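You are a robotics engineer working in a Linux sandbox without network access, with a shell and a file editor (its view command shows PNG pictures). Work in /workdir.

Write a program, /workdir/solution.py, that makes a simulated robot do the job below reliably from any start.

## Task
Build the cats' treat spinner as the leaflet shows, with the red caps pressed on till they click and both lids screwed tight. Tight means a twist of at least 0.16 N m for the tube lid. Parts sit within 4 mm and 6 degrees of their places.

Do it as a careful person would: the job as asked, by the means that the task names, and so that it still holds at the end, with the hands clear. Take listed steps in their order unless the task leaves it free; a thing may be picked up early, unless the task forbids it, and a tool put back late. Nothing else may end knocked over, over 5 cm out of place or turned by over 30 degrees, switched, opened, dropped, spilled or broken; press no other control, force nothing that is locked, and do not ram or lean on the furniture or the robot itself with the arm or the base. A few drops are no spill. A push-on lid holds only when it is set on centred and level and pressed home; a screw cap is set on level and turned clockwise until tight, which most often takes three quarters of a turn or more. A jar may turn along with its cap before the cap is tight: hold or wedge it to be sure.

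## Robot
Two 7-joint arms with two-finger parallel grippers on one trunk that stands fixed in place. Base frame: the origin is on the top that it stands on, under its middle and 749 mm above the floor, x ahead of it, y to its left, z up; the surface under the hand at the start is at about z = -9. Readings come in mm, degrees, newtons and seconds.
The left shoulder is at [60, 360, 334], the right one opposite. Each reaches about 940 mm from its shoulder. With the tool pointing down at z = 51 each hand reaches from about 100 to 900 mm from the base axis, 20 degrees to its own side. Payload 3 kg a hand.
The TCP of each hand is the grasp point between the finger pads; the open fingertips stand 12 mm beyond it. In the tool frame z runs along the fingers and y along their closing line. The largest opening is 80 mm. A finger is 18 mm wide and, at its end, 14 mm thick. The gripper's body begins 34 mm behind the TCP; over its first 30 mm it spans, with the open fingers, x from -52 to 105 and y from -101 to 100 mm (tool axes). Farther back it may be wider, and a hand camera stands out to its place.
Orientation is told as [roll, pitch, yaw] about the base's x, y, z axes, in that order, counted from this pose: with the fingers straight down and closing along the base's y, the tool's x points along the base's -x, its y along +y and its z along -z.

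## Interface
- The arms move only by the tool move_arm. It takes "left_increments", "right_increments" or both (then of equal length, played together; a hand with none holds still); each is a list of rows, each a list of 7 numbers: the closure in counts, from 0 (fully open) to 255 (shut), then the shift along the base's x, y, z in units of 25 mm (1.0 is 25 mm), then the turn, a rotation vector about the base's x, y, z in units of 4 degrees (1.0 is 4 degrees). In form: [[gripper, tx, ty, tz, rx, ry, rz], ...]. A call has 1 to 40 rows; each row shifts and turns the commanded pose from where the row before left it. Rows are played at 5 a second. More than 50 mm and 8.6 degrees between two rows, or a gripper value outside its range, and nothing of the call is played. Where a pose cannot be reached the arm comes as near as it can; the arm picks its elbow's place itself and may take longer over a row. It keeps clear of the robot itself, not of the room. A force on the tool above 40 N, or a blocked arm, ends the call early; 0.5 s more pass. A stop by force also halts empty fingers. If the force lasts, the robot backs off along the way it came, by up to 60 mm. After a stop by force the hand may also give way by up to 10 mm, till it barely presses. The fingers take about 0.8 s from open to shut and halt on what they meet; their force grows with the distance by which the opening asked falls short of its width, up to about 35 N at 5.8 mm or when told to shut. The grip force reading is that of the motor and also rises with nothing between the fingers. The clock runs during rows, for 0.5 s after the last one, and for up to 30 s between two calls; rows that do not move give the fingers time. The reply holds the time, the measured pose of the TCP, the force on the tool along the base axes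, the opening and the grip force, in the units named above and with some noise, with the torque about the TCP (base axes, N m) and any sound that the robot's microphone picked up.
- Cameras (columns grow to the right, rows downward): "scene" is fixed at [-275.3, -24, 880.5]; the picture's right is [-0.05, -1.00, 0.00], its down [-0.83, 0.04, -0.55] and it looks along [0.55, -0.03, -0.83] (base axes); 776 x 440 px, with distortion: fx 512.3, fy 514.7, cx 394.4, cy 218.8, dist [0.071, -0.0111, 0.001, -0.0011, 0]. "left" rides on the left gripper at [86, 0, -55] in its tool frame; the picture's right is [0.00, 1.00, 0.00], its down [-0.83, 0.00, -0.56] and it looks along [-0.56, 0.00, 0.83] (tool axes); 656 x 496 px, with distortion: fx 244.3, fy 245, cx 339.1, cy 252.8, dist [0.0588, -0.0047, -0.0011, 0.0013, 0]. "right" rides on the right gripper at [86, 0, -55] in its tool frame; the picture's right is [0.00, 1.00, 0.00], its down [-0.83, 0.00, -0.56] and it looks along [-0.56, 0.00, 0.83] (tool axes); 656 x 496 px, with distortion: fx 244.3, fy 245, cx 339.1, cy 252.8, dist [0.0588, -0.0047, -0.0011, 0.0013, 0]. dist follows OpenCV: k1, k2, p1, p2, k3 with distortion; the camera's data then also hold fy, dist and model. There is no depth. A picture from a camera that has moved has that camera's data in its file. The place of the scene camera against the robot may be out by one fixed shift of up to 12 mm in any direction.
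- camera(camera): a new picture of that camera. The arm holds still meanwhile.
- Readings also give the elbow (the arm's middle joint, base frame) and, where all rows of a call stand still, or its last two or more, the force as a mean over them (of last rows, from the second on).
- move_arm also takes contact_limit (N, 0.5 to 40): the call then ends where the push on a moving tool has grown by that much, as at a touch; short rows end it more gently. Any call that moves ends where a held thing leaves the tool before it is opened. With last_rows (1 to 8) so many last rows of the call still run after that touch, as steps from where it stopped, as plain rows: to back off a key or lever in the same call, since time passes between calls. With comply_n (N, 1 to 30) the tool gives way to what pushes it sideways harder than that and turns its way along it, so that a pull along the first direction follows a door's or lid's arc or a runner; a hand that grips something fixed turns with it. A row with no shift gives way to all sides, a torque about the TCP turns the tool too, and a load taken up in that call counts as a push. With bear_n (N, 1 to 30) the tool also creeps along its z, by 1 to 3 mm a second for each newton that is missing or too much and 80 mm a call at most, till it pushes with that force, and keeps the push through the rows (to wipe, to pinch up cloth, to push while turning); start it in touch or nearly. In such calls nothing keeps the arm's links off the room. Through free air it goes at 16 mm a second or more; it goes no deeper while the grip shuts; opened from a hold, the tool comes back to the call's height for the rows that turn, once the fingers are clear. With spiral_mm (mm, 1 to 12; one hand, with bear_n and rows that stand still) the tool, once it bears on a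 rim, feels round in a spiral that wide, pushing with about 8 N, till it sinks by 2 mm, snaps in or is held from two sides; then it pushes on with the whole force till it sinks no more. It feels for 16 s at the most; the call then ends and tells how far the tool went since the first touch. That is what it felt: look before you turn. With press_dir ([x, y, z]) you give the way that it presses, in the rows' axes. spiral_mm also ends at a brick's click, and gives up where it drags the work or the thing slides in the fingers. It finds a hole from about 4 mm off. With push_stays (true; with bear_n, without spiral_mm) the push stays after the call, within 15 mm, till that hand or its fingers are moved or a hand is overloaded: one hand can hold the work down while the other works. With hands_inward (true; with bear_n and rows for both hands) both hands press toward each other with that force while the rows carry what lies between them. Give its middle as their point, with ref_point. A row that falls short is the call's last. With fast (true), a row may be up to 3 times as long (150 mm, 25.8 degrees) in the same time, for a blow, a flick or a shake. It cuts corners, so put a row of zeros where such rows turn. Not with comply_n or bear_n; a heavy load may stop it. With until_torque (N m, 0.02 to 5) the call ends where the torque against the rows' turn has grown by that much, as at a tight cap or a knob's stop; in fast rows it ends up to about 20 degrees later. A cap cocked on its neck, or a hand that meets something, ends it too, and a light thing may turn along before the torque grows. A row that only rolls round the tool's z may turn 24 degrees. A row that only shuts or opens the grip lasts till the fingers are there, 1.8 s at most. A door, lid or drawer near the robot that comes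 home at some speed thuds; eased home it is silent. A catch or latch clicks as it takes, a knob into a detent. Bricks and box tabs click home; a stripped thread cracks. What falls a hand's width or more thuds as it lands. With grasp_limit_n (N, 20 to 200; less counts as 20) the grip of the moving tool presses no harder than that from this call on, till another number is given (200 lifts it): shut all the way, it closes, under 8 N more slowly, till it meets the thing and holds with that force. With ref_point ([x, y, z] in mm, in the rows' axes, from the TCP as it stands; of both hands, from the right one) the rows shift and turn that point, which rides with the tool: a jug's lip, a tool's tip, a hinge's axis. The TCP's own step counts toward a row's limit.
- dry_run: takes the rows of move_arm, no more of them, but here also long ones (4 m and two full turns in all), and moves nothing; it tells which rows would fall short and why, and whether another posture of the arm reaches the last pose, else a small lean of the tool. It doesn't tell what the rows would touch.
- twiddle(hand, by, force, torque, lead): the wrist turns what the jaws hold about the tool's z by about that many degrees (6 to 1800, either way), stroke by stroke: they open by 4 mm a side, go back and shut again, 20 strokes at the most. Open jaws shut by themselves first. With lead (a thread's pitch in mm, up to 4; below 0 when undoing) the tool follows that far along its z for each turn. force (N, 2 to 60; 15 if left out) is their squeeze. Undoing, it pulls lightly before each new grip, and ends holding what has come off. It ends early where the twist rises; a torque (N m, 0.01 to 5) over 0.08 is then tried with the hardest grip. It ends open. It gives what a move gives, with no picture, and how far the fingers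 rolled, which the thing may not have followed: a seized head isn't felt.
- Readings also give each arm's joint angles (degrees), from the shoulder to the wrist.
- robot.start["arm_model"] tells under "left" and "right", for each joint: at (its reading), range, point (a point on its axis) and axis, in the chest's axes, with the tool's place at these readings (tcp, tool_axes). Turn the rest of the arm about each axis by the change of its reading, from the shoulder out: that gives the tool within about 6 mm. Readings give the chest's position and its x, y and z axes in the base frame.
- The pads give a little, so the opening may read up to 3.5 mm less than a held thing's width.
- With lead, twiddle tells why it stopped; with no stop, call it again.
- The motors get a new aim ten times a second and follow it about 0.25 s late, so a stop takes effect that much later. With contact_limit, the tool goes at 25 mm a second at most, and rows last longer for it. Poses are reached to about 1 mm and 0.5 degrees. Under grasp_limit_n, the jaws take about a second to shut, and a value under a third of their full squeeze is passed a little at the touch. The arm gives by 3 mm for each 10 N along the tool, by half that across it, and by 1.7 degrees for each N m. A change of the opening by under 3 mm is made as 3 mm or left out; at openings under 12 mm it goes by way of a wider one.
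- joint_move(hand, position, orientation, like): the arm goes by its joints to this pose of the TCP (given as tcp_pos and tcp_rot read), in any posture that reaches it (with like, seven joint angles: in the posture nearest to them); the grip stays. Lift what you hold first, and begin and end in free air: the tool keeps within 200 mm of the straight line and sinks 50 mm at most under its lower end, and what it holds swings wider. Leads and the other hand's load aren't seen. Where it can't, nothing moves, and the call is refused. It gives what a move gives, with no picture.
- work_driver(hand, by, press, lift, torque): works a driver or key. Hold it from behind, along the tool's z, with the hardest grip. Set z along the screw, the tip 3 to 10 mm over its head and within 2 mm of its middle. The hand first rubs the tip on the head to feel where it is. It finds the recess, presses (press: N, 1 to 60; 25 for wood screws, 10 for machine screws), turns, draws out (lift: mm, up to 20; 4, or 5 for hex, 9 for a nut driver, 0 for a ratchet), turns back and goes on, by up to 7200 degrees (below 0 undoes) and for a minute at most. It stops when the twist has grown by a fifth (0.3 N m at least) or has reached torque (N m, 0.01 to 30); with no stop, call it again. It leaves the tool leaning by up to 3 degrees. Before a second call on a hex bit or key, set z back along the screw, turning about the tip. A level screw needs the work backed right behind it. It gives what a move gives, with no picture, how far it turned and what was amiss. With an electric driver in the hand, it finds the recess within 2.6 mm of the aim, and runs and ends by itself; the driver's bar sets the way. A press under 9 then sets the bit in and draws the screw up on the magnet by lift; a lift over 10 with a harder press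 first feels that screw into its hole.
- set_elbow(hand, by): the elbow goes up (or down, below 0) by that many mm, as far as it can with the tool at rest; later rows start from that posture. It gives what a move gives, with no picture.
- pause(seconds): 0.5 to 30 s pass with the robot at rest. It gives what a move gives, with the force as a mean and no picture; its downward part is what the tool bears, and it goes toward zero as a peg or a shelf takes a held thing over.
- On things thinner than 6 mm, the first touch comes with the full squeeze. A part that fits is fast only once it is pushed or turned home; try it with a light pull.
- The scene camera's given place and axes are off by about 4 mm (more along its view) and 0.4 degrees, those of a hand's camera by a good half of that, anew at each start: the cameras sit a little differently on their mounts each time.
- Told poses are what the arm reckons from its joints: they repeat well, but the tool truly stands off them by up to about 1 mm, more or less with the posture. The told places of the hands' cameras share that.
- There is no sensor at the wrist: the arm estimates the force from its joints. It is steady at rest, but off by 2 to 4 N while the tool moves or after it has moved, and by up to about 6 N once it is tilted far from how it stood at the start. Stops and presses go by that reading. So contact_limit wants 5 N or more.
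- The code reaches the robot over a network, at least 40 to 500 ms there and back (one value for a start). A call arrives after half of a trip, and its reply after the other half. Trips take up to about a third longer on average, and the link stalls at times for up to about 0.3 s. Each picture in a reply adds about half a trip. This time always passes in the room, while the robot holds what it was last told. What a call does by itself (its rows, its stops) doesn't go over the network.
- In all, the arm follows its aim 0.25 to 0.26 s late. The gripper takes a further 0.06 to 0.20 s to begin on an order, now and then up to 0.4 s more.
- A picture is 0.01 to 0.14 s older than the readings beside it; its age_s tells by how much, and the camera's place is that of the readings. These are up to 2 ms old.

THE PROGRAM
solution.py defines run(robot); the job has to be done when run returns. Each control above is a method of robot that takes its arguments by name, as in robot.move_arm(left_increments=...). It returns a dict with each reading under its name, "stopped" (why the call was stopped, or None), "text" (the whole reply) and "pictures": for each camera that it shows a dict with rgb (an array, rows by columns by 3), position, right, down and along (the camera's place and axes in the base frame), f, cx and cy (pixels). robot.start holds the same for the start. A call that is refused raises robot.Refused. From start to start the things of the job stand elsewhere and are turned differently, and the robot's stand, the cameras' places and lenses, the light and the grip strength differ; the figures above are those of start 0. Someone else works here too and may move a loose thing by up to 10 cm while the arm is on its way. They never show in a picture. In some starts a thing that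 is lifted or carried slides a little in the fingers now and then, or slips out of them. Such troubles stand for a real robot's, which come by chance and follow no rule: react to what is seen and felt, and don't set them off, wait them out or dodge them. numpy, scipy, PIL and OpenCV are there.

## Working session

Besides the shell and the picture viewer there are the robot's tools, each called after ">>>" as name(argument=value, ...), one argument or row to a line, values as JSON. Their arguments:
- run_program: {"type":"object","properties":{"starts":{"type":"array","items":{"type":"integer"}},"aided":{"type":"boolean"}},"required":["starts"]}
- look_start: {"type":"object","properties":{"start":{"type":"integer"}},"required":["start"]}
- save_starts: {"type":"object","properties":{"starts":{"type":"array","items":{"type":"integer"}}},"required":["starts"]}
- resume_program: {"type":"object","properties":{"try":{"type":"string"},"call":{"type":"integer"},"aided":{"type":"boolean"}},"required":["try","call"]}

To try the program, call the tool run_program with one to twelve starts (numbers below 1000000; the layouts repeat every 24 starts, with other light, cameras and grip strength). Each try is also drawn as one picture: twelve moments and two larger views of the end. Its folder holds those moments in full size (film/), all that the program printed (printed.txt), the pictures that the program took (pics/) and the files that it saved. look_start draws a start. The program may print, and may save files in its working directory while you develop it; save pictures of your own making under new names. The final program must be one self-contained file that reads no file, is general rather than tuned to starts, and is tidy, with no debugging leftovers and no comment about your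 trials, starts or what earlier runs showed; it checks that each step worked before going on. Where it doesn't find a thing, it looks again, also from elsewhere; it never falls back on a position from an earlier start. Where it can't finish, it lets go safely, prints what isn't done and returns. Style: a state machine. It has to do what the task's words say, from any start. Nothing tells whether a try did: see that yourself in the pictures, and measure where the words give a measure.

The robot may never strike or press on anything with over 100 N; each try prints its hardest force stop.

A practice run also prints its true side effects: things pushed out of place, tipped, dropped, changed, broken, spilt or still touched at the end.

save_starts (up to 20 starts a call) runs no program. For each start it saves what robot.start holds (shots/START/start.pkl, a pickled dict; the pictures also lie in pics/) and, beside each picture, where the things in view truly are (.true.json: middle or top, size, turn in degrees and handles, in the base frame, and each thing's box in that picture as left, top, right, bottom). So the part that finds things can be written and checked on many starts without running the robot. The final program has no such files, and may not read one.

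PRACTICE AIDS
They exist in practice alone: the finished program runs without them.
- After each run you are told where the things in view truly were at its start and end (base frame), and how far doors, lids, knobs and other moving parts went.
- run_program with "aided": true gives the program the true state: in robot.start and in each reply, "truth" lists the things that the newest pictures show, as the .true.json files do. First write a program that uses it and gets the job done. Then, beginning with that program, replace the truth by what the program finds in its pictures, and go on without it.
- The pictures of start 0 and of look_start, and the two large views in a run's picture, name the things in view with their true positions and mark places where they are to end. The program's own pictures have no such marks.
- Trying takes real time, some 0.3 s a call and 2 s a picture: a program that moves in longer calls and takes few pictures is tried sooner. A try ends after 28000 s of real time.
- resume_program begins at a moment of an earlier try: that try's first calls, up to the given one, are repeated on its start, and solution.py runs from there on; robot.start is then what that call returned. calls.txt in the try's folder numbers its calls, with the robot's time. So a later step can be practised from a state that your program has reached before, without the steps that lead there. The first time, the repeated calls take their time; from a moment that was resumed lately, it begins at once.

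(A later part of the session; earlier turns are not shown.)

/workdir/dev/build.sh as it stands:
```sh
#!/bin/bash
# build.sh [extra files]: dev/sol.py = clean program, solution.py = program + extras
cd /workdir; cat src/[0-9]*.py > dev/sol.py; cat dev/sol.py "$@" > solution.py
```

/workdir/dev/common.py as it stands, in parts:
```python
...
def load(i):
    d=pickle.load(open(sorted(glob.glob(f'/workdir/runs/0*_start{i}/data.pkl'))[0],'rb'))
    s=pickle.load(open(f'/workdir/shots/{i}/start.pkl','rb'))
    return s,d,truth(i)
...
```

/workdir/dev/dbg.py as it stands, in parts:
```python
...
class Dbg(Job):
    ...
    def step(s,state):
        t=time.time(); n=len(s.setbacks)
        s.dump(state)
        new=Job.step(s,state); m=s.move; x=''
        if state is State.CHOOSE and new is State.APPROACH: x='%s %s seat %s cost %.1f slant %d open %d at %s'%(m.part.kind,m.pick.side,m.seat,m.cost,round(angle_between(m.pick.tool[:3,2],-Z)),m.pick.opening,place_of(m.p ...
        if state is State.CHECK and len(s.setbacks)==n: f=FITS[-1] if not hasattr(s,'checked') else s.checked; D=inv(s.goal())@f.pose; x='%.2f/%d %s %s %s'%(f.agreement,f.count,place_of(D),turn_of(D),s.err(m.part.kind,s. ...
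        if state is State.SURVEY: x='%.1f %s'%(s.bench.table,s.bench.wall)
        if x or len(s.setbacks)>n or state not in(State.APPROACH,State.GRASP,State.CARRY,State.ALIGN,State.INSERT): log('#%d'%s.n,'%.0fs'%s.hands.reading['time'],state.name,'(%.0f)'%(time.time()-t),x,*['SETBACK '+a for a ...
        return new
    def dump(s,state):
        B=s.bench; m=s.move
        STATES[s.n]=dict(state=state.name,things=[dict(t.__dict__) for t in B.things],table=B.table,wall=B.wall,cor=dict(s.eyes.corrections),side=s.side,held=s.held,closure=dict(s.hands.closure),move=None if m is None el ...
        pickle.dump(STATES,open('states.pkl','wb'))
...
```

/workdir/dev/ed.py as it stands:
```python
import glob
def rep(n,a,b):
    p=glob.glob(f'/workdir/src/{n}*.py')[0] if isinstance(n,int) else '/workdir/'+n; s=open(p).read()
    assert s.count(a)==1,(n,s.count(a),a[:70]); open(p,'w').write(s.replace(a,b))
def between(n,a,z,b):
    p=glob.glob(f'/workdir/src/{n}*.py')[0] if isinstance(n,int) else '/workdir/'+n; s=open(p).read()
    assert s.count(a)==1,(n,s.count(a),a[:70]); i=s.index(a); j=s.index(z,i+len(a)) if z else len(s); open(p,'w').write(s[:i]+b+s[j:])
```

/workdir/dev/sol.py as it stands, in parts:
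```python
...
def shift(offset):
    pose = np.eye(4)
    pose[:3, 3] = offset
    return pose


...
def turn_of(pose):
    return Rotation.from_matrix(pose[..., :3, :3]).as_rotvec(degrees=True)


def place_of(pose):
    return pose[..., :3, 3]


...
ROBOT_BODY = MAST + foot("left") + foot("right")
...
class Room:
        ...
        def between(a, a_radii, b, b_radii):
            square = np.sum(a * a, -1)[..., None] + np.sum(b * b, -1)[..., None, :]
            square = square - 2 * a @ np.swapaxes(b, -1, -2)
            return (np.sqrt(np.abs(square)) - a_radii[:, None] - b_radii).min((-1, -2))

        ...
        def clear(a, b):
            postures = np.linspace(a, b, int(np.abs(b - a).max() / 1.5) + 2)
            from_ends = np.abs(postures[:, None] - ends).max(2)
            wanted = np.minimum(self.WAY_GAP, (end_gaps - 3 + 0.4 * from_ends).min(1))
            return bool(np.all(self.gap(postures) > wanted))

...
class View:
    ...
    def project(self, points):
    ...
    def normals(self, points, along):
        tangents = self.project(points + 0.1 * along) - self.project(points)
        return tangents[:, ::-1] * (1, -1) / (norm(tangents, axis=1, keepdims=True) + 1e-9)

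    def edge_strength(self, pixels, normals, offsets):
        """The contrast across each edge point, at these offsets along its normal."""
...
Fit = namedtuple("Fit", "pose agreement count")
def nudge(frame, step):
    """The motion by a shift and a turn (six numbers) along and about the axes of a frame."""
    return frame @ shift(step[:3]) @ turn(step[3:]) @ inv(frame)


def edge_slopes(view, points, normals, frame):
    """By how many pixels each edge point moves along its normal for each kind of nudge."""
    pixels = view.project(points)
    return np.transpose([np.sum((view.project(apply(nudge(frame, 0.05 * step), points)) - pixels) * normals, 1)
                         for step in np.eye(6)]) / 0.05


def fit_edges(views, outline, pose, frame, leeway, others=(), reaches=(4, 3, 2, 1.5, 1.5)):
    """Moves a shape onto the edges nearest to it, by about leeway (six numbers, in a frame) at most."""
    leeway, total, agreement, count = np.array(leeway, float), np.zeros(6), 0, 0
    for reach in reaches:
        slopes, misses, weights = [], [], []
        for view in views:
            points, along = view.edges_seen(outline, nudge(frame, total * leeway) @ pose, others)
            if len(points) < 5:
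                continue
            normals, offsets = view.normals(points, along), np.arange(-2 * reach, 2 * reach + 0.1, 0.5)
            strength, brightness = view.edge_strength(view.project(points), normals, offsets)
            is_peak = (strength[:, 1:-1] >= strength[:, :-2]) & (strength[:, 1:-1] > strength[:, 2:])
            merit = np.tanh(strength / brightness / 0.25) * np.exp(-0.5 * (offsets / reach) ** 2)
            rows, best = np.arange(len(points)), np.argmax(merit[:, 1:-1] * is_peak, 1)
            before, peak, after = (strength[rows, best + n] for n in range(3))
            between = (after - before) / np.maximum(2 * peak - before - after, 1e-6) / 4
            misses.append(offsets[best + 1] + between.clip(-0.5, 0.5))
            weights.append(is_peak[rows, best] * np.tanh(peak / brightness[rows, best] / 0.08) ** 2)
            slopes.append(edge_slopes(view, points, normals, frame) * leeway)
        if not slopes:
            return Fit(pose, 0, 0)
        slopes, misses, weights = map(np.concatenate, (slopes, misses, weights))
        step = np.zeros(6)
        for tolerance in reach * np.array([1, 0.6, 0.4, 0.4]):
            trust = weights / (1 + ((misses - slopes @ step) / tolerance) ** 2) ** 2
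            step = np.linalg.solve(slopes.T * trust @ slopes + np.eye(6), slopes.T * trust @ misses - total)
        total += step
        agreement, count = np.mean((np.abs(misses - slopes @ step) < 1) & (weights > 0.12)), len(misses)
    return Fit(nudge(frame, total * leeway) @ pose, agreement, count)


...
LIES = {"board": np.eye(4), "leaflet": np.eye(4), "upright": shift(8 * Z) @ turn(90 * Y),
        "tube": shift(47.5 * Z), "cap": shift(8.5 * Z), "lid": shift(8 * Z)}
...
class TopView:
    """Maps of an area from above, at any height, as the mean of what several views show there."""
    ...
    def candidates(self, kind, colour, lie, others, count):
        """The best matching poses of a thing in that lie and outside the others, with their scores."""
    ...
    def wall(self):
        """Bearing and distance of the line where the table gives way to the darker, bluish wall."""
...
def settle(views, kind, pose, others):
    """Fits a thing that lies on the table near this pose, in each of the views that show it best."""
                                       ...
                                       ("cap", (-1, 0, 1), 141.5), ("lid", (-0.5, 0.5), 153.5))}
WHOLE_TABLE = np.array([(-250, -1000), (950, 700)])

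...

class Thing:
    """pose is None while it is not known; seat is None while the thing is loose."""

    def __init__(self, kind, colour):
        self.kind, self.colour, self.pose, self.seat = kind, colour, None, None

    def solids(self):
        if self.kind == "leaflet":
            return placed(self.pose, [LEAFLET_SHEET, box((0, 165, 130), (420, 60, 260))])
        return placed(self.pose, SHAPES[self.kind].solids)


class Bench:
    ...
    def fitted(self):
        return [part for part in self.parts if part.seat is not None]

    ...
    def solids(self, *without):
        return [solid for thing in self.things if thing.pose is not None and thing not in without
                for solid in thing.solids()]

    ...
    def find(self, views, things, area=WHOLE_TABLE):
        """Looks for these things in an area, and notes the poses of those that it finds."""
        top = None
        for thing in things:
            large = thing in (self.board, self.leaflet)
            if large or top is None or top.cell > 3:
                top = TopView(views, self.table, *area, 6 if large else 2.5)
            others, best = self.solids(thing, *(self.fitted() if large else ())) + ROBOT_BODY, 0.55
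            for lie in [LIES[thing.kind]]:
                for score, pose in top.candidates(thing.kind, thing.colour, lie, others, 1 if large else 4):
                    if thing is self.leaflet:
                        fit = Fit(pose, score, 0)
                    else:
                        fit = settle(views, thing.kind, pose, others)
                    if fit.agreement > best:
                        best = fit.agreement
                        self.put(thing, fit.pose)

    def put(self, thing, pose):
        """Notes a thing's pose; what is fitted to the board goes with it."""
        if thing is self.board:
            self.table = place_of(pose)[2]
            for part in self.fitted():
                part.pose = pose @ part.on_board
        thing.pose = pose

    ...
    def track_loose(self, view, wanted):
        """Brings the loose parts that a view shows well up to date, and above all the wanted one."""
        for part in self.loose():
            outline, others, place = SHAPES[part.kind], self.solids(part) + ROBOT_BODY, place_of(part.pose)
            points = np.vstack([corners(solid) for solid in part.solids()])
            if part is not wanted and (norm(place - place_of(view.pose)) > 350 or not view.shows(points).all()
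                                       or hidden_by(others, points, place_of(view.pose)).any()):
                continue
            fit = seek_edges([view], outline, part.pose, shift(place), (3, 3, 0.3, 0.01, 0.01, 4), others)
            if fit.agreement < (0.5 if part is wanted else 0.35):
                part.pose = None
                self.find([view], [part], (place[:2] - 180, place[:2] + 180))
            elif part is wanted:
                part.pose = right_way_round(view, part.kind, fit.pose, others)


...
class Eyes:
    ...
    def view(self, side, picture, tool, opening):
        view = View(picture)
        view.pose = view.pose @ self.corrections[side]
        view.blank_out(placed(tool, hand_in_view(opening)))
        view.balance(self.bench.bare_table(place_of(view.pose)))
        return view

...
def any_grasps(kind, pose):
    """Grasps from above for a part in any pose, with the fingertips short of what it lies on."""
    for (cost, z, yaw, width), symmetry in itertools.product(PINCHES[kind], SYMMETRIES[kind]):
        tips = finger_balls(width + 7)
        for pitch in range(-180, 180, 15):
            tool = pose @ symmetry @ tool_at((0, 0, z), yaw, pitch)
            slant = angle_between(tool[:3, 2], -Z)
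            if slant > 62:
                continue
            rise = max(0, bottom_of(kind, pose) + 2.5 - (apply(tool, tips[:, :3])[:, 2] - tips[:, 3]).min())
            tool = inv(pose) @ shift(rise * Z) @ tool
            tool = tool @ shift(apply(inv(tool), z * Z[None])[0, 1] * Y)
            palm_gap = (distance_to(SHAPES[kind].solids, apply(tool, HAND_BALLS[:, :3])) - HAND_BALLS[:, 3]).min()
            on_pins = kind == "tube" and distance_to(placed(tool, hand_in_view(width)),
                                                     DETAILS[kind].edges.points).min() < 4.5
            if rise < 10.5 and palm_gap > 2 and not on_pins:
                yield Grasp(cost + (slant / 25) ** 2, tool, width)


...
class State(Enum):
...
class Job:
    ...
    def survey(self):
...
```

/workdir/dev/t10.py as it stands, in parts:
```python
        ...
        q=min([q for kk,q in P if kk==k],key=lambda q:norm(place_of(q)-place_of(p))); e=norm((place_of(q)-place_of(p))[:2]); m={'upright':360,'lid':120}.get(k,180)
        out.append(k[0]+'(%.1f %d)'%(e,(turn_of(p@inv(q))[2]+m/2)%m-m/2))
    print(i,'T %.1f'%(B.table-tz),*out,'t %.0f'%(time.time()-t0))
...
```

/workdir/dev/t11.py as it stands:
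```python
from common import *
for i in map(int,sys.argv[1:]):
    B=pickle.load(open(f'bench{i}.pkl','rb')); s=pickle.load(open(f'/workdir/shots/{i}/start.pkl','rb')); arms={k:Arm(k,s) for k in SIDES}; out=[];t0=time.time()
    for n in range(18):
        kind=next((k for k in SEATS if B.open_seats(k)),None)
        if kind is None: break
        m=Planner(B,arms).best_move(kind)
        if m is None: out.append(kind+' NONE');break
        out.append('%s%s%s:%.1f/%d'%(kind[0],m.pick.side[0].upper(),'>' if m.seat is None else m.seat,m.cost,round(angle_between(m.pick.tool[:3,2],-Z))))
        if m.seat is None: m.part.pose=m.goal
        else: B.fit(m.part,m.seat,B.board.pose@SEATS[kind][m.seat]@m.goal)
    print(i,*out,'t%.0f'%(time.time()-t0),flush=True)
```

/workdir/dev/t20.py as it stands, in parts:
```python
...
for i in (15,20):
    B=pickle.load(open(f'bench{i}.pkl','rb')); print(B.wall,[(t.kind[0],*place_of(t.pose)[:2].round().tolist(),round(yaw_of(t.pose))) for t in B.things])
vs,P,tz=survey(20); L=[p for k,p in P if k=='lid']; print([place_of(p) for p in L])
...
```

View /workdir/start0/pics/000_scene.png

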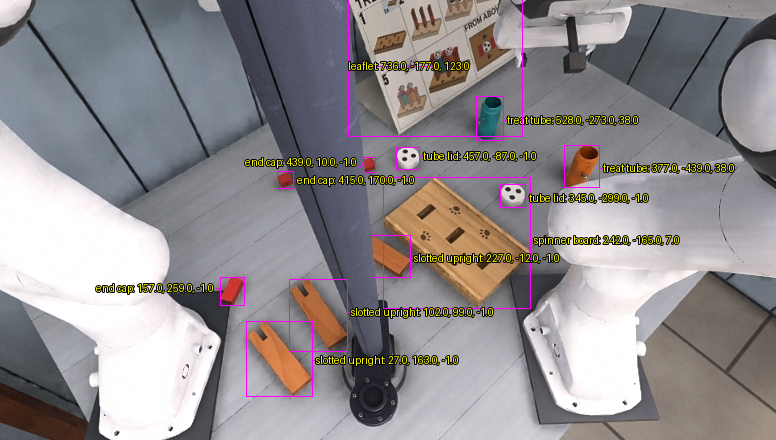

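```bash
cd /workdir/dev && cat > e.py <<'EOF'
from ed import *
rep(40,"""        slopes, misses, weights = [], [], []
""","""        slopes, misses, weights, aligned = [], [], [], []
""")
rep(40,"""            strength, brightness = view.edge_strength(view.project(points), normals, offsets)
            is_peak""","""            pixels = view.project(points)
            strength, brightness = view.edge_strength(pixels, normals, offsets)
            is_peak""")
rep(40,"""            slopes.append(edge_slopes(view, points, normals, frame) * leeway)
""","""            slopes.append(edge_slopes(view, points, normals, frame) * leeway)
            lengthwise, _ = view.edge_strength(pixels, normals[:, ::-1] * (1, -1), np.array([-1., 0, 1]))
            aligned.append(peak > 2 * lengthwise.mean(1))
""")
rep(40,"slopes, misses, weights = map(np.concatenate, (slopes, misses, weights))","slopes, misses, weights, aligned = map(np.concatenate, (slopes, misses, weights, aligned))")
rep(40,"""        agreement, count = np.mean((np.abs(misses - slopes @ step) < 1) & (weights > 0.12)), len(misses)
    return Fit(nudge(frame, total * leeway) @ pose, agreement, count)""","""    on_edge = (np.abs(misses - slopes @ step) < 1) & (weights > 0.12) & aligned
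    return Fit(nudge(frame, total * leeway) @ pose, on_edge.mean(), len(misses))""")
rep(40,"leeway, total, agreement, count = np.array(leeway, float), np.zeros(6), 0, 0","leeway, total = np.array(leeway, float), np.zeros(6)")
between(55,"            others, best = self.solids(thing","    def put(","""            others, best = self.solids(thing, *(self.fitted() if large else ())) + ROBOT_BODY, 0
            for score, pose in top.candidates(thing.kind, thing.colour, LIES[thing.kind], others, 1 if large else 4):
                fit = Fit(pose, score, 0) if thing is self.leaflet else settle(views, thing.kind, pose, others)
                DBG.append((thing.kind,score,fit.agreement,place_of(fit.pose)))
                if fit.agreement > 0.42 and fit.agreement * score > best:
                    best = fit.agreement * score
                    self.put(thing, fit.pose)

""")
rep(55,"class Thing:","DBG=[]\nclass Thing:")
rep(70,"for pitch in range(-180, 180, 15):","for pitch in np.arange(-180, 180, 7.5):")
EOF
python e.py && ./build.sh dev/dbg.py && cat > t23.py <<'EOF'
from common import *
import sol
R={}
for i in map(int,sys.argv[1:]):
    vs,P,tz=survey(i);t0=time.time();B=Bench(); sol.DBG.clear()
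    B.find(vs,B.things); B.wall=TopView(vs,B.table,*WHOLE_TABLE,6).wall();out=[]
    for t in B.things:
        if t.pose is None: out.append(t.kind+' MISSING');continue
        k=t.kind;p=t.pose@shift(97*Y*(k=='leaflet'))
        q=min([q for kk,q in P if kk==k],key=lambda q:norm(place_of(q)-place_of(p))); e=norm((place_of(q)-place_of(p))[:2]); m={'upright':360,'lid':120}.get(k,180)
        a=(turn_of(p@inv(q))[2]+m/2)%m-m/2
        if (e>3 or abs(a)>6) and k!='leaflet' or e>25: out.append(k[0]+'(%.1f %d)'%(e,a))
    for k,s,a,p in sol.DBG:
        ok=min(norm((place_of(q)-p)[:2]) for kk,q in P if kk==k)<(8 if k!='leaflet' else 130)
        R.setdefault((k,ok),[]).append((s,a))
    print(i,'T %.1f'%(B.table-tz),*out,'t %.0f'%(time.time()-t0),flush=True)
    pickle.dump(B,open(f'bench{i}.pkl','wb'))
for k in sorted(R): A=np.array(R[k]); print(k,len(A),A.min(0),np.median(A,0),A.max(0),'prod',A.prod(1).min().round(2),A.prod(1).max().round(2))
EOF
export OMP_NUM_THREADS=1; (python t23.py $(seq 0 11) > o1.txt 2>&1 & python t23.py $(seq 12 23) > o2.txt 2>&1; wait); cat o1.txt o2.txt
```

```text
0 T -0.6 t 15
1 T 0.0 t 17
2 T 0.6 u(3.1 0) l(3.4 0) t 15
3 T 0.3 u(3.3 0) t 15
4 T 0.4 t 16
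5 T 0.4 t(3.9 0) l(3.2 -1) t 15
6 T 1.0 t 14
7 T 0.5 t 15
8 T -0.5 t(3.4 0) c(3.7 2) c(3.8 3) t 14
9 T -0.9 u(3.7 0) c(4.6 0) t 15
10 T 0.1 t 16
11 T -0.3 t(1.6 -72) t 15
('board', np.True_) 12 [0.75 0.83] [0.79 0.87] [0.84 0.9 ] prod 0.63 0.73
('cap', np.False_) 71 [0.25 0.1 ] [0.3  0.24] [0.39 0.51] prod 0.03 0.17
('cap', np.True_) 72 [0.76 0.56] [0.85 0.66] [0.92 0.88] prod 0.46 0.79
('leaflet', np.True_) 12 [0.75 0.75] [0.83 0.83] [0.94 0.94] prod 0.57 0.88
('lid', np.False_) 9 [0.26 0.16] [0.27 0.2 ] [0.29 0.35] prod 0.04 0.1
('lid', np.True_) 36 [0.3  0.69] [0.51 0.87] [0.6  0.93] prod 0.26 0.54
('tube', np.False_) 38 [0.26 0.13] [0.41 0.25] [0.64 0.56] prod 0.04 0.21
('tube', np.True_) 24 [0.45 0.49] [0.54 0.62] [0.6 0.7] prod 0.22 0.39
('upright', np.False_) 72 [0.48 0.16] [0.61 0.31] [0.72 0.55] prod 0.08 0.31
('upright', np.True_) 72 [0.74 0.6 ] [0.81 0.8 ] [0.92 0.92] prod 0.5 0.76
12 T 0.4 c(3.0 1) t 15
13 T -1.0 t(3.1 0) t(3.6 0) t 18
14 T 0.4 t 14
15 T 0.9 c(3.4 1) l(4.3 2) t 16
16 T 0.2 t 17
17 T 0.3 u(111.4 -17) c(0.7 -8) t 16
18 T 0.5 t 16
19 T 0.2 u(3.2 0) u(3.5 0) t(3.1 1) l(3.2 0) l(3.0 0) t 15
20 T 1.1 u(4.1 0) u(3.8 0) u(3.9 0) c(4.0 -1) c(4.7 0) t 14
21 T 0.2 t(0.3 -13) t 16
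22 T 0.7 t 14
23 T -0.2 b(3.1 0) u(3.5 0) t(3.0 0) c(3.0 -1) t 17
('board', np.True_) 12 [0.72 0.81] [0.77 0.89] [0.83 0.91] prod 0.58 0.75
('cap', np.False_) 67 [0.25 0.  ] [0.31 0.22] [0.39 0.57] prod 0.0 0.21
('cap', np.True_) 72 [0.7  0.52] [0.84 0.67] [0.92 0.86] prod 0.42 0.78
('leaflet', np.True_) 12 [0.71 0.71] [0.84 0.84] [0.93 0.93] prod 0.51 0.86
('lid', np.False_) 21 [0.25 0.  ] [0.27 0.15] [0.35 0.25] prod 0.0 0.07
('lid', np.True_) 36 [0.39 0.64] [0.47 0.9 ] [0.56 0.93] prod 0.28 0.51
('tube', np.False_) 40 [0.26 0.15] [0.32 0.26] [0.51 0.42] prod 0.04 0.17
('tube', np.True_) 25 [0.25 0.45] [0.56 0.62] [0.6  0.72] prod 0.13 0.43
('upright', np.False_) 73 [0.44 0.12] [0.56 0.34] [0.84 0.87] prod 0.05 0.73
('upright', np.True_) 71 [0.72 0.59] [0.8  0.81] [0.88 0.93] prod 0.48 0.76
```

```bash
cd /workdir/dev && cat > e.py <<'EOF'
from ed import *
between(55,"            others, best = self.solids(thing","    def put(","""            others, best = self.solids(thing, *(self.fitted() if large else ())) + ROBOT_BODY, LEAST_MERIT[thing.kind]
            for score, pose in top.candidates(thing.kind, thing.colour, LIES[thing.kind], others, 1 if large else 4):
                fit = Fit(pose, score, 0) if thing is self.leaflet else settle(views, thing.kind, pose, others)
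                if fit.agreement * score > best:
                    best = fit.agreement * score
                    self.put(thing, fit.pose)

""")
rep(55,"DBG=[]\n","")
rep(55,"WHOLE_TABLE =","""
# The least product of colour score and edge agreement at which a thing counts as found.
LEAST_MERIT = {"board": 0.3, "leaflet": 0.3, "upright": 0.38, "tube": 0.19, "cap": 0.3, "lid": 0.17}
WHOLE_TABLE =""")
rep(55,"(0.5 if part is wanted else 0.35)","(0.42 if part is wanted else 0.3)")
rep('dev/dbg.py',"if state is State.SURVEY: x='%.1f %s'%(s.bench.table,s.bench.wall)","if state is State.SURVEY: x='%.1f %s %s'%(s.bench.table,s.bench.wall,['%.2f'%f.agreement for f in FITS[:2]])")
EOF
python e.py && ./build.sh dev/dbg.py; export OMP_NUM_THREADS=1; (python t11.py 15 20 > o1.txt 2>&1 & python t11.py 11 17 > o2.txt 2>&1; wait); cat o1.txt o2.txt; sed -n 1,9p t21.py > t24.py; python t24.py
```

```text
15 uL2:1.3/55 uR1:1.1/55 uR0:3.9/65 tL0:0.3/0 tR>:6.5/45 tL1:0.4/0 cL1:0.6/0 cL0:0.7/0 cL>:7.6/37 cL2:0.7/0 lL0:1.4/0 lR>:3.8/7 lL1:0.8/0 t44
20 uL2:1.1/55 uR1:1.2/55 uR>:4.0/90 uR0:1.3/45 tL0:0.4/0 tR1:5.6/15 cL1:0.5/0 cL0:0.6/0 cL2:1.8/0 lR0:2.5/0 lR1:4.1/0 t21
11 uR0:1.0/55 uL1:5.9/65 uR>:5.8/98 uR2:3.2/45 tL1:0.4/0 tR0:1.2/0 cR2:0.3/0 cR1:0.9/0 cL0:1.2/0 lL1:0.7/0 lR0:1.0/0 t14
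17 uR2:1.4/55 uR1:1.4/55 uR0:2.4/55 tR1:1.9/0 tL0:4.6/15 cL1:0.3/0 cL2:0.5/0 cL0:0.6/0 lR1:0.8/0 lR0:1.6/0 t12  File "/workdir/dev/t24.py", line 9
    def measures(v,o,P,ot=()):
IndentationError: expected an indented block after function definition on line 9
```

>>> run_program(
  starts=[9,10,11,12,13,14,15,16,17,18,19,20],
  aided=true,
)

```text
start 9: the program ran to its end; ended at 12 s after 23 calls; force stops 0; side effects: none; picture: runs/019_start9/film.png
truly, at the start (base frame, mm): spinner board middle [169.0, -149.0, 7.0], turned -155.0 degrees; slotted upright middle [141.0, 231.0, -1.0], turned 30.0 degrees; slotted upright middle [353.0, 219.0, -1.0], turned 10.0 degrees; slotted upright middle [351.0, 78.0, -1.0], turned 31.0 degrees; treat tube middle [425.0, -275.0, 38.0], turned -161.0 degrees; treat tube middle [429.0, -467.0, 38.0], turned 70.0 degrees; end cap middle [266.0, 364.0, -1.0], turned 56.0 degrees; end cap middle [452.0, 7.0, -1.0], turned 9.0 degrees; end cap middle [433.0, -68.0, -1.0], turned 128.0 degrees; tube lid middle [405.0, -177.0, -1.0], turned -122.0 degrees; tube lid middle [293.0, -347.0, -1.0], turned 104.0 degrees; leaflet middle [687.0, -305.0, 123.0], turned -79.0 degrees
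truly, at the end (base frame, mm): spinner board middle [169.0, -149.0, 7.0], turned -155.0 degrees; slotted upright middle [141.0, 231.0, -1.0], turned 30.0 degrees; slotted upright middle [353.0, 219.0, -1.0], turned 10.0 degrees; slotted upright middle [351.0, 78.0, -1.0], turned 31.0 degrees; treat tube middle [425.0, -275.0, 38.0], turned -161.0 degrees; treat tube middle [429.0, -467.0, 38.0], turned 70.0 degrees; end cap middle [266.0, 364.0, -1.0], turned 56.0 degrees; end cap middle [452.0, 7.0, -1.0], turned 9.0 degrees; end cap middle [433.0, -68.0, -1.0], turned 128.0 degrees; tube lid middle [405.0, -177.0, -1.0], turned -122.0 degrees; tube lid middle [293.0, -347.0, -1.0], turned 104.0 degrees

start 10: the program ran to its end; ended at 13 s after 23 calls; force stops 0; side effects: none; picture: runs/019_start10/film.png
truly, at the start (base frame, mm): spinner board middle [127.0, -101.0, 7.0], turned 33.0 degrees; slotted upright middle [-20.0, 165.0, -1.0], turned 10.0 degrees; slotted upright middle [233.0, 233.0, -1.0], turned 51.0 degrees; slotted upright middle [271.0, 124.0, -1.0], turned 30.0 degrees; treat tube middle [344.0, -215.0, 38.0], turned -79.0 degrees; treat tube middle [493.0, -259.0, 38.0], turned -159.0 degrees; end cap middle [97.0, 179.0, -1.0], turned 6.0 degrees; end cap middle [207.0, 330.0, -1.0], turned 102.0 degrees; end cap middle [394.0, 112.0, -1.0], turned -116.0 degrees; tube lid middle [315.0, 22.0, -1.0], turned -53.0 degrees; tube lid middle [567.0, -416.0, -1.0], turned -122.0 degrees; leaflet middle [706.0, -151.0, 123.0], turned -59.0 degrees
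truly, at the end (base frame, mm): spinner board middle [127.0, -101.0, 7.0], turned 33.0 degrees; slotted upright middle [-20.0, 165.0, -1.0], turned 10.0 degrees; slotted upright middle [233.0, 233.0, -1.0], turned 51.0 degrees; slotted upright middle [271.0, 124.0, -1.0], turned 30.0 degrees; treat tube middle [344.0, -215.0, 38.0], turned -79.0 degrees; treat tube middle [493.0, -259.0, 38.0], turned -159.0 degrees; end cap middle [97.0, 179.0, -1.0], turned 6.0 degrees; end cap middle [207.0, 330.0, -1.0], turned 102.0 degrees; end cap middle [394.0, 112.0, -1.0], turned -116.0 degrees; tube lid middle [315.0, 22.0, -1.0], turned -53.0 degrees; tube lid middle [567.0, -416.0, -1.0], turned -122.0 degrees

start 11: the program ran to its end; ended at 10 s after 22 calls; force stops 0; side effects: none; picture: runs/019_start11/film.png
truly, at the start (base frame, mm): spinner board middle [422.0, -41.0, 11.0], turned -141.0 degrees; slotted upright middle [114.0, 182.0, 3.0], turned 73.0 degrees; slotted upright middle [171.0, 92.0, 3.0], turned 38.0 degrees; slotted upright middle [183.0, -106.0, 3.0], turned 45.0 degrees; treat tube middle [341.0, -321.0, 42.0], turned -166.0 degrees; treat tube middle [440.0, -558.0, 42.0], turned 150.0 degrees; end cap middle [450.0, 157.0, 3.0], turned -150.0 degrees; end cap middle [359.0, 198.0, 3.0], turned -163.0 degrees; end cap middle [294.0, -190.0, 3.0], turned 102.0 degrees; tube lid middle [475.0, -204.0, 3.0], turned -13.0 degrees; tube lid middle [437.0, -300.0, 3.0], turned 122.0 degrees; leaflet middle [788.0, -239.0, 127.0], turned -60.0 degrees
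truly, at the end (base frame, mm): spinner board middle [422.0, -41.0, 11.0], turned -141.0 degrees; slotted upright middle [114.0, 182.0, 3.0], turned 73.0 degrees; slotted upright middle [171.0, 92.0, 3.0], turned 38.0 degrees; slotted upright middle [183.0, -106.0, 3.0], turned 45.0 degrees; treat tube middle [341.0, -321.0, 42.0], turned -166.0 degrees; treat tube middle [440.0, -558.0, 42.0], turned 150.0 degrees; end cap middle [450.0, 157.0, 3.0], turned -150.0 degrees; end cap middle [359.0, 198.0, 3.0], turned -163.0 degrees; end cap middle [294.0, -190.0, 3.0], turned 102.0 degrees; tube lid middle [475.0, -204.0, 3.0], turned -13.0 degrees; tube lid middle [437.0, -300.0, 3.0], turned 122.0 degrees

start 12: the program ran to its end; ended at 11 s after 23 calls; force stops 0; side effects: none; picture: runs/019_start12/film.png
truly, at the start (base frame, mm): spinner board middle [375.0, -143.0, 12.0], turned 18.0 degrees; slotted upright middle [284.0, 262.0, 3.0], turned -15.0 degrees; slotted upright middle [295.0, 168.0, 3.0], turned 3.0 degrees; slotted upright middle [297.0, 77.0, 3.0], turned -2.0 degrees; treat tube middle [624.0, -68.0, 43.0], turned 27.0 degrees; treat tube middle [451.0, -438.0, 43.0], turned 115.0 degrees; end cap middle [576.0, 327.0, 4.0], turned -59.0 degrees; end cap middle [435.0, 89.0, 4.0], turned -54.0 degrees; end cap middle [618.0, 26.0, 4.0], turned 41.0 degrees; tube lid middle [185.0, -203.0, 3.0], turned -163.0 degrees; tube lid middle [365.0, -437.0, 3.0], turned 2.0 degrees; leaflet middle [700.0, -363.0, 128.0], turned -89.0 degrees
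truly, at the end (base frame, mm): spinner board middle [375.0, -143.0, 12.0], turned 18.0 degrees; slotted upright middle [284.0, 262.0, 3.0], turned -15.0 degrees; slotted upright middle [295.0, 168.0, 3.0], turned 3.0 degrees; slotted upright middle [297.0, 77.0, 3.0], turned -2.0 degrees; treat tube middle [624.0, -68.0, 43.0], turned 27.0 degrees; treat tube middle [451.0, -438.0, 43.0], turned 115.0 degrees; end cap middle [576.0, 327.0, 4.0], turned -59.0 degrees; end cap middle [435.0, 89.0, 4.0], turned -54.0 degrees; end cap middle [618.0, 26.0, 4.0], turned 41.0 degrees; tube lid middle [185.0, -203.0, 3.0], turned -163.0 degrees; tube lid middle [365.0, -437.0, 3.0], turned 2.0 degrees; leaflet middle [700.0, -363.0, 128.0], turned -89.0 degrees

start 13: the program ran to its end; ended at 15 s after 23 calls; force stops 0; side effects: none; picture: runs/019_start13/film.png
truly, at the start (base frame, mm): spinner board middle [478.0, -205.0, 12.0], turned 83.0 degrees; slotted upright middle [445.0, 209.0, 4.0], turned 14.0 degrees; slotted upright middle [327.0, 112.0, 4.0], turned -10.0 degrees; slotted upright middle [360.0, -9.0, 4.0], turned 8.0 degrees; treat tube middle [545.0, -406.0, 43.0], turned -174.0 degrees; treat tube middle [493.0, -618.0, 43.0], turned -164.0 degrees; end cap middle [344.0, 310.0, 4.0], turned -105.0 degrees; end cap middle [520.0, 17.0, 4.0], turned 114.0 degrees; end cap middle [443.0, 84.0, 4.0], turned -95.0 degrees; tube lid middle [281.0, -243.0, 4.0], turned -105.0 degrees; tube lid middle [297.0, -484.0, 4.0], turned 11.0 degrees; leaflet middle [756.0, -450.0, 128.0], turned -85.0 degrees
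truly, at the end (base frame, mm): spinner board middle [478.0, -205.0, 12.0], turned 83.0 degrees; slotted upright middle [445.0, 209.0, 4.0], turned 14.0 degrees; slotted upright middle [327.0, 112.0, 4.0], turned -10.0 degrees; slotted upright middle [360.0, -9.0, 4.0], turned 8.0 degrees; treat tube middle [545.0, -406.0, 43.0], turned -174.0 degrees; treat tube middle [493.0, -618.0, 43.0], turned -164.0 degrees; end cap middle [344.0, 310.0, 4.0], turned -105.0 degrees; end cap middle [520.0, 17.0, 4.0], turned 114.0 degrees; end cap middle [443.0, 84.0, 4.0], turned -95.0 degrees; tube lid middle [281.0, -243.0, 4.0], turned -105.0 degrees; tube lid middle [297.0, -484.0, 4.0], turned 11.0 degrees

start 14: the program ran to its end; ended at 10 s after 23 calls; force stops 0; side effects: none; picture: runs/019_start14/film.png
truly, at the start (base frame, mm): spinner board middle [310.0, -183.0, 8.0], turned 118.0 degrees; slotted upright middle [75.0, 121.0, -1.0], turned 21.0 degrees; slotted upright middle [155.0, 72.0, -1.0], turned 40.0 degrees; slotted upright middle [239.0, 40.0, -1.0], turned 42.0 degrees; treat tube middle [404.0, 19.0, 39.0], turned -164.0 degrees; treat tube middle [385.0, -395.0, 39.0], turned 109.0 degrees; end cap middle [183.0, 257.0, 0.0], turned 17.0 degrees; end cap middle [336.0, 137.0, 0.0], turned 4.0 degrees; end cap middle [471.0, -90.0, 0.0], turned -154.0 degrees; tube lid middle [499.0, -396.0, 0.0], turned -24.0 degrees; tube lid middle [491.0, -530.0, 0.0], turned 11.0 degrees; leaflet middle [742.0, -280.0, 124.0], turned -49.0 degrees
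truly, at the end (base frame, mm): spinner board middle [310.0, -183.0, 8.0], turned 118.0 degrees; slotted upright middle [75.0, 121.0, -1.0], turned 21.0 degrees; slotted upright middle [155.0, 72.0, -1.0], turned 40.0 degrees; slotted upright middle [239.0, 40.0, -1.0], turned 42.0 degrees; treat tube middle [404.0, 19.0, 39.0], turned -164.0 degrees; treat tube middle [385.0, -395.0, 39.0], turned 109.0 degrees; end cap middle [183.0, 257.0, 0.0], turned 17.0 degrees; end cap middle [336.0, 137.0, 0.0], turned 4.0 degrees; end cap middle [471.0, -90.0, 0.0], turned -154.0 degrees; tube lid middle [499.0, -396.0, 0.0], turned -24.0 degrees; tube lid middle [491.0, -530.0, 0.0], turned 11.0 degrees

start 15: the program ran to its end; ended at 15 s after 23 calls; force stops 0; side effects: none; picture: runs/019_start15/film.png
truly, at the start (base frame, mm): spinner board middle [273.0, -179.0, 12.0], turned 178.0 degrees; slotted upright middle [243.0, 188.0, 3.0], turned 1.0 degrees; slotted upright middle [267.0, 67.0, 3.0], turned 13.0 degrees; slotted upright middle [339.0, -11.0, 3.0], turned -6.0 degrees; treat tube middle [482.0, -113.0, 43.0], turned -167.0 degrees; treat tube middle [179.0, -492.0, 43.0], turned 42.0 degrees; end cap middle [494.0, 250.0, 4.0], turned -33.0 degrees; end cap middle [73.0, -65.0, 4.0], turned -22.0 degrees; end cap middle [429.0, 91.0, 4.0], turned -63.0 degrees; tube lid middle [374.0, -664.0, 3.0], turned -78.0 degrees; tube lid middle [529.0, -250.0, 3.0], turned 86.0 degrees; leaflet middle [633.0, -526.0, 128.0], turned -90.0 degrees
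truly, at the end (base frame, mm): spinner board middle [273.0, -179.0, 12.0], turned 178.0 degrees; slotted upright middle [243.0, 188.0, 3.0], turned 1.0 degrees; slotted upright middle [267.0, 67.0, 3.0], turned 13.0 degrees; slotted upright middle [339.0, -11.0, 3.0], turned -6.0 degrees; treat tube middle [482.0, -113.0, 43.0], turned -167.0 degrees; treat tube middle [179.0, -492.0, 43.0], turned 42.0 degrees; end cap middle [494.0, 250.0, 4.0], turned -33.0 degrees; end cap middle [73.0, -65.0, 4.0], turned -22.0 degrees; end cap middle [429.0, 91.0, 4.0], turned -63.0 degrees; tube lid middle [374.0, -664.0, 3.0], turned -78.0 degrees; tube lid middle [529.0, -250.0, 3.0], turned 86.0 degrees

start 16: the program ran to its end; ended at 9 s after 23 calls; force stops 0; side effects: none; picture: runs/019_start16/film.png
truly, at the start (base frame, mm): spinner board middle [562.0, 83.0, 11.0], turned -88.0 degrees; slotted upright middle [205.0, 373.0, 2.0], turned -16.0 degrees; slotted upright middle [422.0, 258.0, 2.0], turned 0.0 degrees; slotted upright middle [385.0, 59.0, 2.0], turned -4.0 degrees; treat tube middle [338.0, -224.0, 42.0], turned -38.0 degrees; treat tube middle [169.0, -207.0, 42.0], turned 29.0 degrees; end cap middle [378.0, 428.0, 3.0], turned 26.0 degrees; end cap middle [158.0, 61.0, 3.0], turned 29.0 degrees; end cap middle [104.0, 108.0, 3.0], turned -166.0 degrees; tube lid middle [396.0, -123.0, 2.0], turned 115.0 degrees; tube lid middle [353.0, -455.0, 2.0], turned 24.0 degrees; leaflet middle [609.0, -336.0, 127.0], turned -92.0 degrees
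truly, at the end (base frame, mm): spinner board middle [562.0, 83.0, 11.0], turned -88.0 degrees; slotted upright middle [205.0, 373.0, 2.0], turned -16.0 degrees; slotted upright middle [422.0, 258.0, 2.0], turned 0.0 degrees; slotted upright middle [385.0, 59.0, 2.0], turned -4.0 degrees; treat tube middle [338.0, -224.0, 42.0], turned -38.0 degrees; treat tube middle [169.0, -207.0, 42.0], turned 29.0 degrees; end cap middle [378.0, 428.0, 3.0], turned 26.0 degrees; end cap middle [158.0, 61.0, 3.0], turned 29.0 degrees; end cap middle [104.0, 108.0, 3.0], turned -166.0 degrees; tube lid middle [396.0, -123.0, 2.0], turned 115.0 degrees; tube lid middle [353.0, -455.0, 2.0], turned 24.0 degrees; leaflet middle [609.0, -336.0, 127.0], turned -92.0 degrees

start 17: the program ran to its end; ended at 13 s after 23 calls; force stops 0; side effects: none; picture: runs/019_start17/film.png
truly, at the start (base frame, mm): spinner board middle [409.0, -163.0, 13.0], turned 98.0 degrees; slotted upright middle [260.0, 119.0, 5.0], turned 27.0 degrees; slotted upright middle [350.0, 15.0, 5.0], turned 24.0 degrees; treat tube middle [307.0, -423.0, 44.0], turned 109.0 degrees; treat tube middle [405.0, -479.0, 44.0], turned 14.0 degrees; end cap middle [455.0, 62.0, 5.0], turned 108.0 degrees; end cap middle [194.0, -108.0, 5.0], turned 29.0 degrees; end cap middle [601.0, 167.0, 5.0], turned 135.0 degrees; tube lid middle [489.0, -386.0, 5.0], turned -143.0 degrees; tube lid middle [501.0, -623.0, 5.0], turned 152.0 degrees; leaflet middle [700.0, -342.0, 129.0], turned -88.0 degrees
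truly, at the end (base frame, mm): spinner board middle [409.0, -163.0, 13.0], turned 98.0 degrees; slotted upright middle [260.0, 119.0, 5.0], turned 27.0 degrees; slotted upright middle [350.0, 15.0, 5.0], turned 24.0 degrees; treat tube middle [307.0, -423.0, 44.0], turned 109.0 degrees; treat tube middle [405.0, -479.0, 44.0], turned 14.0 degrees; end cap middle [455.0, 62.0, 5.0], turned 108.0 degrees; end cap middle [194.0, -108.0, 5.0], turned 29.0 degrees; end cap middle [601.0, 167.0, 5.0], turned 135.0 degrees; tube lid middle [489.0, -386.0, 5.0], turned -143.0 degrees; tube lid middle [501.0, -623.0, 5.0], turned 152.0 degrees

start 18: the program ran to its end; ended at 15 s after 23 calls; force stops 0; side effects: none; picture: runs/019_start18/film.png
truly, at the start (base frame, mm): spinner board middle [256.0, -225.0, 12.0], turned -35.0 degrees; slotted upright middle [361.0, 206.0, 3.0], turned 18.0 degrees; slotted upright middle [276.0, 108.0, 3.0], turned 12.0 degrees; slotted upright middle [243.0, -45.0, 3.0], turned 7.0 degrees; treat tube middle [554.0, -217.0, 43.0], turned -75.0 degrees; treat tube middle [507.0, -455.0, 43.0], turned -17.0 degrees; end cap middle [235.0, 279.0, 4.0], turned 146.0 degrees; end cap middle [457.0, -85.0, 4.0], turned -108.0 degrees; end cap middle [419.0, 8.0, 4.0], turned -175.0 degrees; tube lid middle [448.0, -170.0, 3.0], turned -112.0 degrees; tube lid middle [580.0, -342.0, 3.0], turned -90.0 degrees; leaflet middle [777.0, -443.0, 128.0], turned -83.0 degrees
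truly, at the end (base frame, mm): spinner board middle [256.0, -225.0, 12.0], turned -35.0 degrees; slotted upright middle [361.0, 206.0, 3.0], turned 18.0 degrees; slotted upright middle [276.0, 108.0, 3.0], turned 12.0 degrees; slotted upright middle [243.0, -45.0, 3.0], turned 7.0 degrees; treat tube middle [554.0, -217.0, 43.0], turned -75.0 degrees; treat tube middle [507.0, -455.0, 43.0], turned -17.0 degrees; end cap middle [235.0, 279.0, 4.0], turned 146.0 degrees; end cap middle [457.0, -85.0, 4.0], turned -108.0 degrees; end cap middle [419.0, 8.0, 4.0], turned -175.0 degrees; tube lid middle [448.0, -170.0, 3.0], turned -112.0 degrees; tube lid middle [580.0, -342.0, 3.0], turned -90.0 degrees

start 19: the program ran to its end; ended at 11 s after 22 calls; force stops 0; side effects: none; picture: runs/019_start19/film.png
truly, at the start (base frame, mm): spinner board middle [350.0, -190.0, 7.0], turned 26.0 degrees; slotted upright middle [118.0, 126.0, -1.0], turned 20.0 degrees; slotted upright middle [147.0, 3.0, -1.0], turned 44.0 degrees; slotted upright middle [261.0, -1.0, -1.0], turned 68.0 degrees; treat tube middle [458.0, -358.0, 38.0], turned 109.0 degrees; treat tube middle [708.0, -395.0, 38.0], turned 56.0 degrees; end cap middle [296.0, 198.0, -1.0], turned 139.0 degrees; end cap middle [356.0, 249.0, -1.0], turned 140.0 degrees; end cap middle [463.0, -24.0, -1.0], turned 43.0 degrees; tube lid middle [516.0, -262.0, -1.0], turned -72.0 degrees; tube lid middle [619.0, -334.0, -1.0], turned 54.0 degrees; leaflet middle [760.0, -111.0, 123.0], turned -48.0 degrees
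truly, at the end (base frame, mm): spinner board middle [350.0, -190.0, 7.0], turned 26.0 degrees; slotted upright middle [118.0, 126.0, -1.0], turned 20.0 degrees; slotted upright middle [147.0, 3.0, -1.0], turned 44.0 degrees; slotted upright middle [261.0, -1.0, -1.0], turned 68.0 degrees; treat tube middle [458.0, -358.0, 38.0], turned 109.0 degrees; treat tube middle [708.0, -395.0, 38.0], turned 56.0 degrees; end cap middle [296.0, 198.0, -1.0], turned 139.0 degrees; end cap middle [356.0, 249.0, -1.0], turned 140.0 degrees; end cap middle [463.0, -24.0, -1.0], turned 43.0 degrees; tube lid middle [516.0, -262.0, -1.0], turned -72.0 degrees; tube lid middle [619.0, -334.0, -1.0], turned 54.0 degrees; leaflet middle [760.0, -111.0, 123.0], turned -48.0 degrees

start 20: the program ran to its end; ended at 9 s after 23 calls; force stops 0; side effects: none; picture: runs/019_start20/film.png
truly, at the start (base frame, mm): spinner board middle [315.0, -172.0, 8.0], turned -14.0 degrees; slotted upright middle [282.0, 219.0, -1.0], turned 10.0 degrees; slotted upright middle [393.0, 123.0, -1.0], turned -3.0 degrees; slotted upright middle [411.0, 22.0, -1.0], turned 18.0 degrees; treat tube middle [526.0, -62.0, 39.0], turned -29.0 degrees; treat tube middle [319.0, -468.0, 39.0], turned 138.0 degrees; end cap middle [689.0, 131.0, 0.0], turned -170.0 degrees; end cap middle [510.0, 253.0, 0.0], turned 167.0 degrees; end cap middle [276.0, 102.0, 0.0], turned 94.0 degrees; tube lid middle [449.0, -458.0, 0.0], turned 139.0 degrees; tube lid middle [444.0, -364.0, 0.0], turned 92.0 degrees; leaflet middle [687.0, -345.0, 124.0], turned -70.0 degrees
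truly, at the end (base frame, mm): spinner board middle [315.0, -172.0, 8.0], turned -14.0 degrees; slotted upright middle [282.0, 219.0, -1.0], turned 10.0 degrees; slotted upright middle [393.0, 123.0, -1.0], turned -3.0 degrees; slotted upright middle [411.0, 22.0, -1.0], turned 18.0 degrees; treat tube middle [526.0, -62.0, 39.0], turned -29.0 degrees; treat tube middle [319.0, -468.0, 39.0], turned 138.0 degrees; end cap middle [689.0, 131.0, 0.0], turned -170.0 degrees; end cap middle [510.0, 253.0, 0.0], turned 167.0 degrees; end cap middle [276.0, 102.0, 0.0], turned 94.0 degrees; tube lid middle [449.0, -458.0, 0.0], turned 139.0 degrees; tube lid middle [444.0, -364.0, 0.0], turned 92.0 degrees
```

```bash
cd /workdir/dev && ./L 019_start9 | cut -c1-200; for i in 10 11 12 13 14 15 16 17 18 19 20; do ./L 019_start$i | grep -m1 SURVEY| cut -c1-150; done; cat ../runs/019_start9/calls.txt | head -24 | cut -c1-80
```

```text
 #3 REFUSED {'hand': 'left', 'position': [123.39969218010494, 296.5003078198949, 705.6955109642968], 'orientation': [-6.3611093629270335e-15, 0.0, -44.999999999999986], 'like': [45.0, -55.0, 0.0, 100.
 #4 REFUSED {'hand': 'left', 'position': [123.39969218010494, 296.5003078198949, 705.6955109642968], 'orientation': [-6.3611093629270335e-15, 0.0, -44.999999999999986], 'like': [45.0, -55.0, 0.0, 100.
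#4 4s SURVEY (2) 0.0 None [] SETBACK the left arm finds no way
#5 5s RECOVER (0) 
#5 5s SEARCH (0) 
 #6 REFUSED {'hand': 'left', 'position': [123.39969218010494, 296.5003078198949, 705.6955109642968], 'orientation': [-6.3611093629270335e-15, 0.0, -44.999999999999986], 'like': [45.0, -55.0, 0.0, 100.
 #7 REFUSED {'hand': 'left', 'position': [123.39969218010494, 296.5003078198949, 705.6955109642968], 'orientation': [-6.3611093629270335e-15, 0.0, -44.999999999999986], 'like': [45.0, -55.0, 0.0, 100.
#7 5s SURVEY (1) 0.0 None [] SETBACK the left arm finds no way
#8 7s RECOVER (0) 
#8 7s SEARCH (0) 
 #9 REFUSED {'hand': 'left', 'position': [123.39969218010494, 296.5003078198949, 705.6955109642968], 'orientation': [-6.3611093629270335e-15, 0.0, -44.999999999999986], 'like': [45.0, -55.0, 0.0, 100.
 #10 REFUSED {'hand': 'left', 'position': [123.39969218010494, 296.5003078198949, 705.6955109642968], 'orientation': [-6.3611093629270335e-15, 0.0, -44.999999999999986], 'like': [45.0, -55.0, 0.0, 100
#10 7s SURVEY (0) 0.0 None [] SETBACK the left arm finds no way
#11 8s RECOVER (1) 
#11 8s SEARCH (0) 
 #12 REFUSED {'hand': 'left', 'position': [123.39969218010494, 296.5003078198949, 705.6955109642968], 'orientation': [-6.3611093629270335e-15, 0.0, -44.999999999999986], 'like': [45.0, -55.0, 0.0, 100
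 #13 REFUSED {'hand': 'left', 'position': [123.39969218010494, 296.5003078198949, 705.6955109642968], 'orientation': [-6.3611093629270335e-15, 0.0, -44.999999999999986], 'like': [45.0, -55.0, 0.0, 100
#13 8s SURVEY (0) 0.0 None [] SETBACK the left arm finds no way
#14 9s RECOVER (0) 
#14 9s SEARCH (0) 
 #15 REFUSED {'hand': 'left', 'position': [123.39969218010494, 296.5003078198949, 705.6955109642968], 'orientation': [-6.3611093629270335e-15, 0.0, -44.999999999999986], 'like': [45.0, -55.0, 0.0, 100
 #16 REFUSED {'hand': 'left', 'position': [123.39969218010494, 296.5003078198949, 705.6955109642968], 'orientation': [-6.3611093629270335e-15, 0.0, -44.999999999999986], 'like': [45.0, -55.0, 0.0, 100
#16 9s SURVEY (0) 0.0 None [] SETBACK the left arm finds no way
#17 11s RECOVER (0) 
#17 11s SEARCH (0) 
 #18 REFUSED {'hand': 'left', 'position': [123.39969218010494, 296.5003078198949, 705.6955109642968], 'orientation': [-6.3611093629270335e-15, 0.0, -44.999999999999986], 'like': [45.0, -55.0, 0.0, 100
 #19 REFUSED {'hand': 'left', 'position': [123.39969218010494, 296.5003078198949, 705.6955109642968], 'orientation': [-6.3611093629270335e-15, 0.0, -44.999999999999986], 'like': [45.0, -55.0, 0.0, 100
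#19 11s SURVEY (1) 0.0 None [] SETBACK the left arm finds no way
 #20 REFUSED {'hand': 'left', 'position': [123.39969218010494, 296.5003078198949, 705.6955109642968], 'orientation': [-6.3611093629270335e-15, 0.0, -44.999999999999986], 'like': [45.0, -55.0, 0.0, 100
 #21 REFUSED {'hand': 'left', 'position': [123.39969218010494, 296.5003078198949, 705.6955109642968], 'orientation': [-6.3611093629270335e-15, 0.0, -44.999999999999986], 'like': [45.0, -55.0, 0.0, 100
 #22 REFUSED {'hand': 'right', 'position': [123.3996921801051, -296.700307819895, 705.6955109642968], 'orientation': [0.0, 0.0, 45.0], 'like': [45.0, -55.0, 0.0, 100.0, 0.0, 135.0, 0.0]} [[25. , -19.2
 #23 REFUSED {'hand': 'right', 'position': [123.3996921801051, -296.700307819895, 705.6955109642968], 'orientation': [0.0, 0.0, 45.0], 'like': [45.0, -55.0, 0.0, 100.0, 0.0, 135.0, 0.0]} [[25. , -19.2
#23 11s FINISH (1) 
#4 4s SURVEY (2) 0.0 None [] SETBACK the left arm finds no way
#4 3s SURVEY (2) 0.0 None [] SETBACK the left arm finds no way
#4 4s SURVEY (2) 0.0 None [] SETBACK the left arm finds no way
#4 4s SURVEY (2) 0.0 None [] SETBACK the left arm finds no way
#4 4s SURVEY (2) 0.0 None [] SETBACK the left arm finds no way
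#4 4s SURVEY (2) 0.0 None [] SETBACK the left arm finds no way
#4 4s SURVEY (2) 0.0 None [] SETBACK the left arm finds no way
#4 4s SURVEY (2) 0.0 None [] SETBACK the left arm finds no way
#4 4s SURVEY (2) 0.0 None [] SETBACK the left arm finds no way
#4 4s SURVEY (2) 0.0 None [] SETBACK the left arm finds no way
#4 4s SURVEY (2) 0.0 None [] SETBACK the left arm finds no way
1 2.0 s move_arm
2 3.9 s move_arm
3 5.4 s move_arm
4 6.7 s move_arm
5 8.0 s move_arm
6 9.3 s move_arm
7 10.7 s move_arm
```

```bash
cd /workdir/dev && ./L 019_start9 | sed -n '1p;/#22/p' | cut -c190-900; python - <<'EOF'
from common import *
# earlier accepted joint moves with high targets
best=[]
for r in glob.glob('/workdir/runs/01[2-8]_start*/states.pkl'):
    S=pickle.load(open(r,'rb'))
    for k,v in S.items():
        if isinstance(k,tuple) and k[0]=='call' and v[0]=='joint_move': best.append((round(v[1]['position'][2]),v[1]['hand'],tuple(np.round(v[1]['position']).tolist()),tuple(np.round(v[1]['like']).tolist())))
for b in sorted(set(best))[-8:]: print(b)
EOF
```

```text
, 0.0, 100.0, 0.0, 135.0, 0.0]} [[25. , -19.2, 9. , 125.8, 3. , 73.2, 32.7]), [4.6, -33.8, 3.3, 138.1, 1.9, 75.6, 6.9])] joint_move was refused: it found no way there; nothing moved
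25. , -19.2, 9. , 125.8, 3. , 73.2, 32.7]), [4.5, -33.5, 3.1, 130.6, 1.8, 82.8, 7. ])] joint_move was refused: it found no way there; nothing moved
(541, 'left', (422.0, -53.0, 541.0), (48.0, 6.0, 2.0, 79.0, -1.0, 103.0, 1.0))
(656, 'left', (171.0, 248.0, 656.0), (45.0, -45.0, 0.0, 105.0, 0.0, 135.0, 0.0))
(656, 'right', (218.0, -360.0, 656.0), (0.0, -45.0, 0.0, 105.0, 0.0, 135.0, 0.0))
(657, 'left', (171.0, 248.0, 657.0), (45.0, -45.0, 0.0, 105.0, 0.0, 135.0, 0.0))
(657, 'left', (171.0, 249.0, 657.0), (45.0, -45.0, 0.0, 105.0, 0.0, 135.0, 0.0))
(657, 'left', (172.0, 248.0, 657.0), (45.0, -45.0, 0.0, 105.0, 0.0, 135.0, 0.0))
(657, 'left', (172.0, 249.0, 657.0), (45.0, -45.0, 0.0, 105.0, 0.0, 135.0, 0.0))
(657, 'right', (218.0, -360.0, 657.0), (0.0, -45.0, 0.0, 105.0, 0.0, 135.0, 0.0))
```

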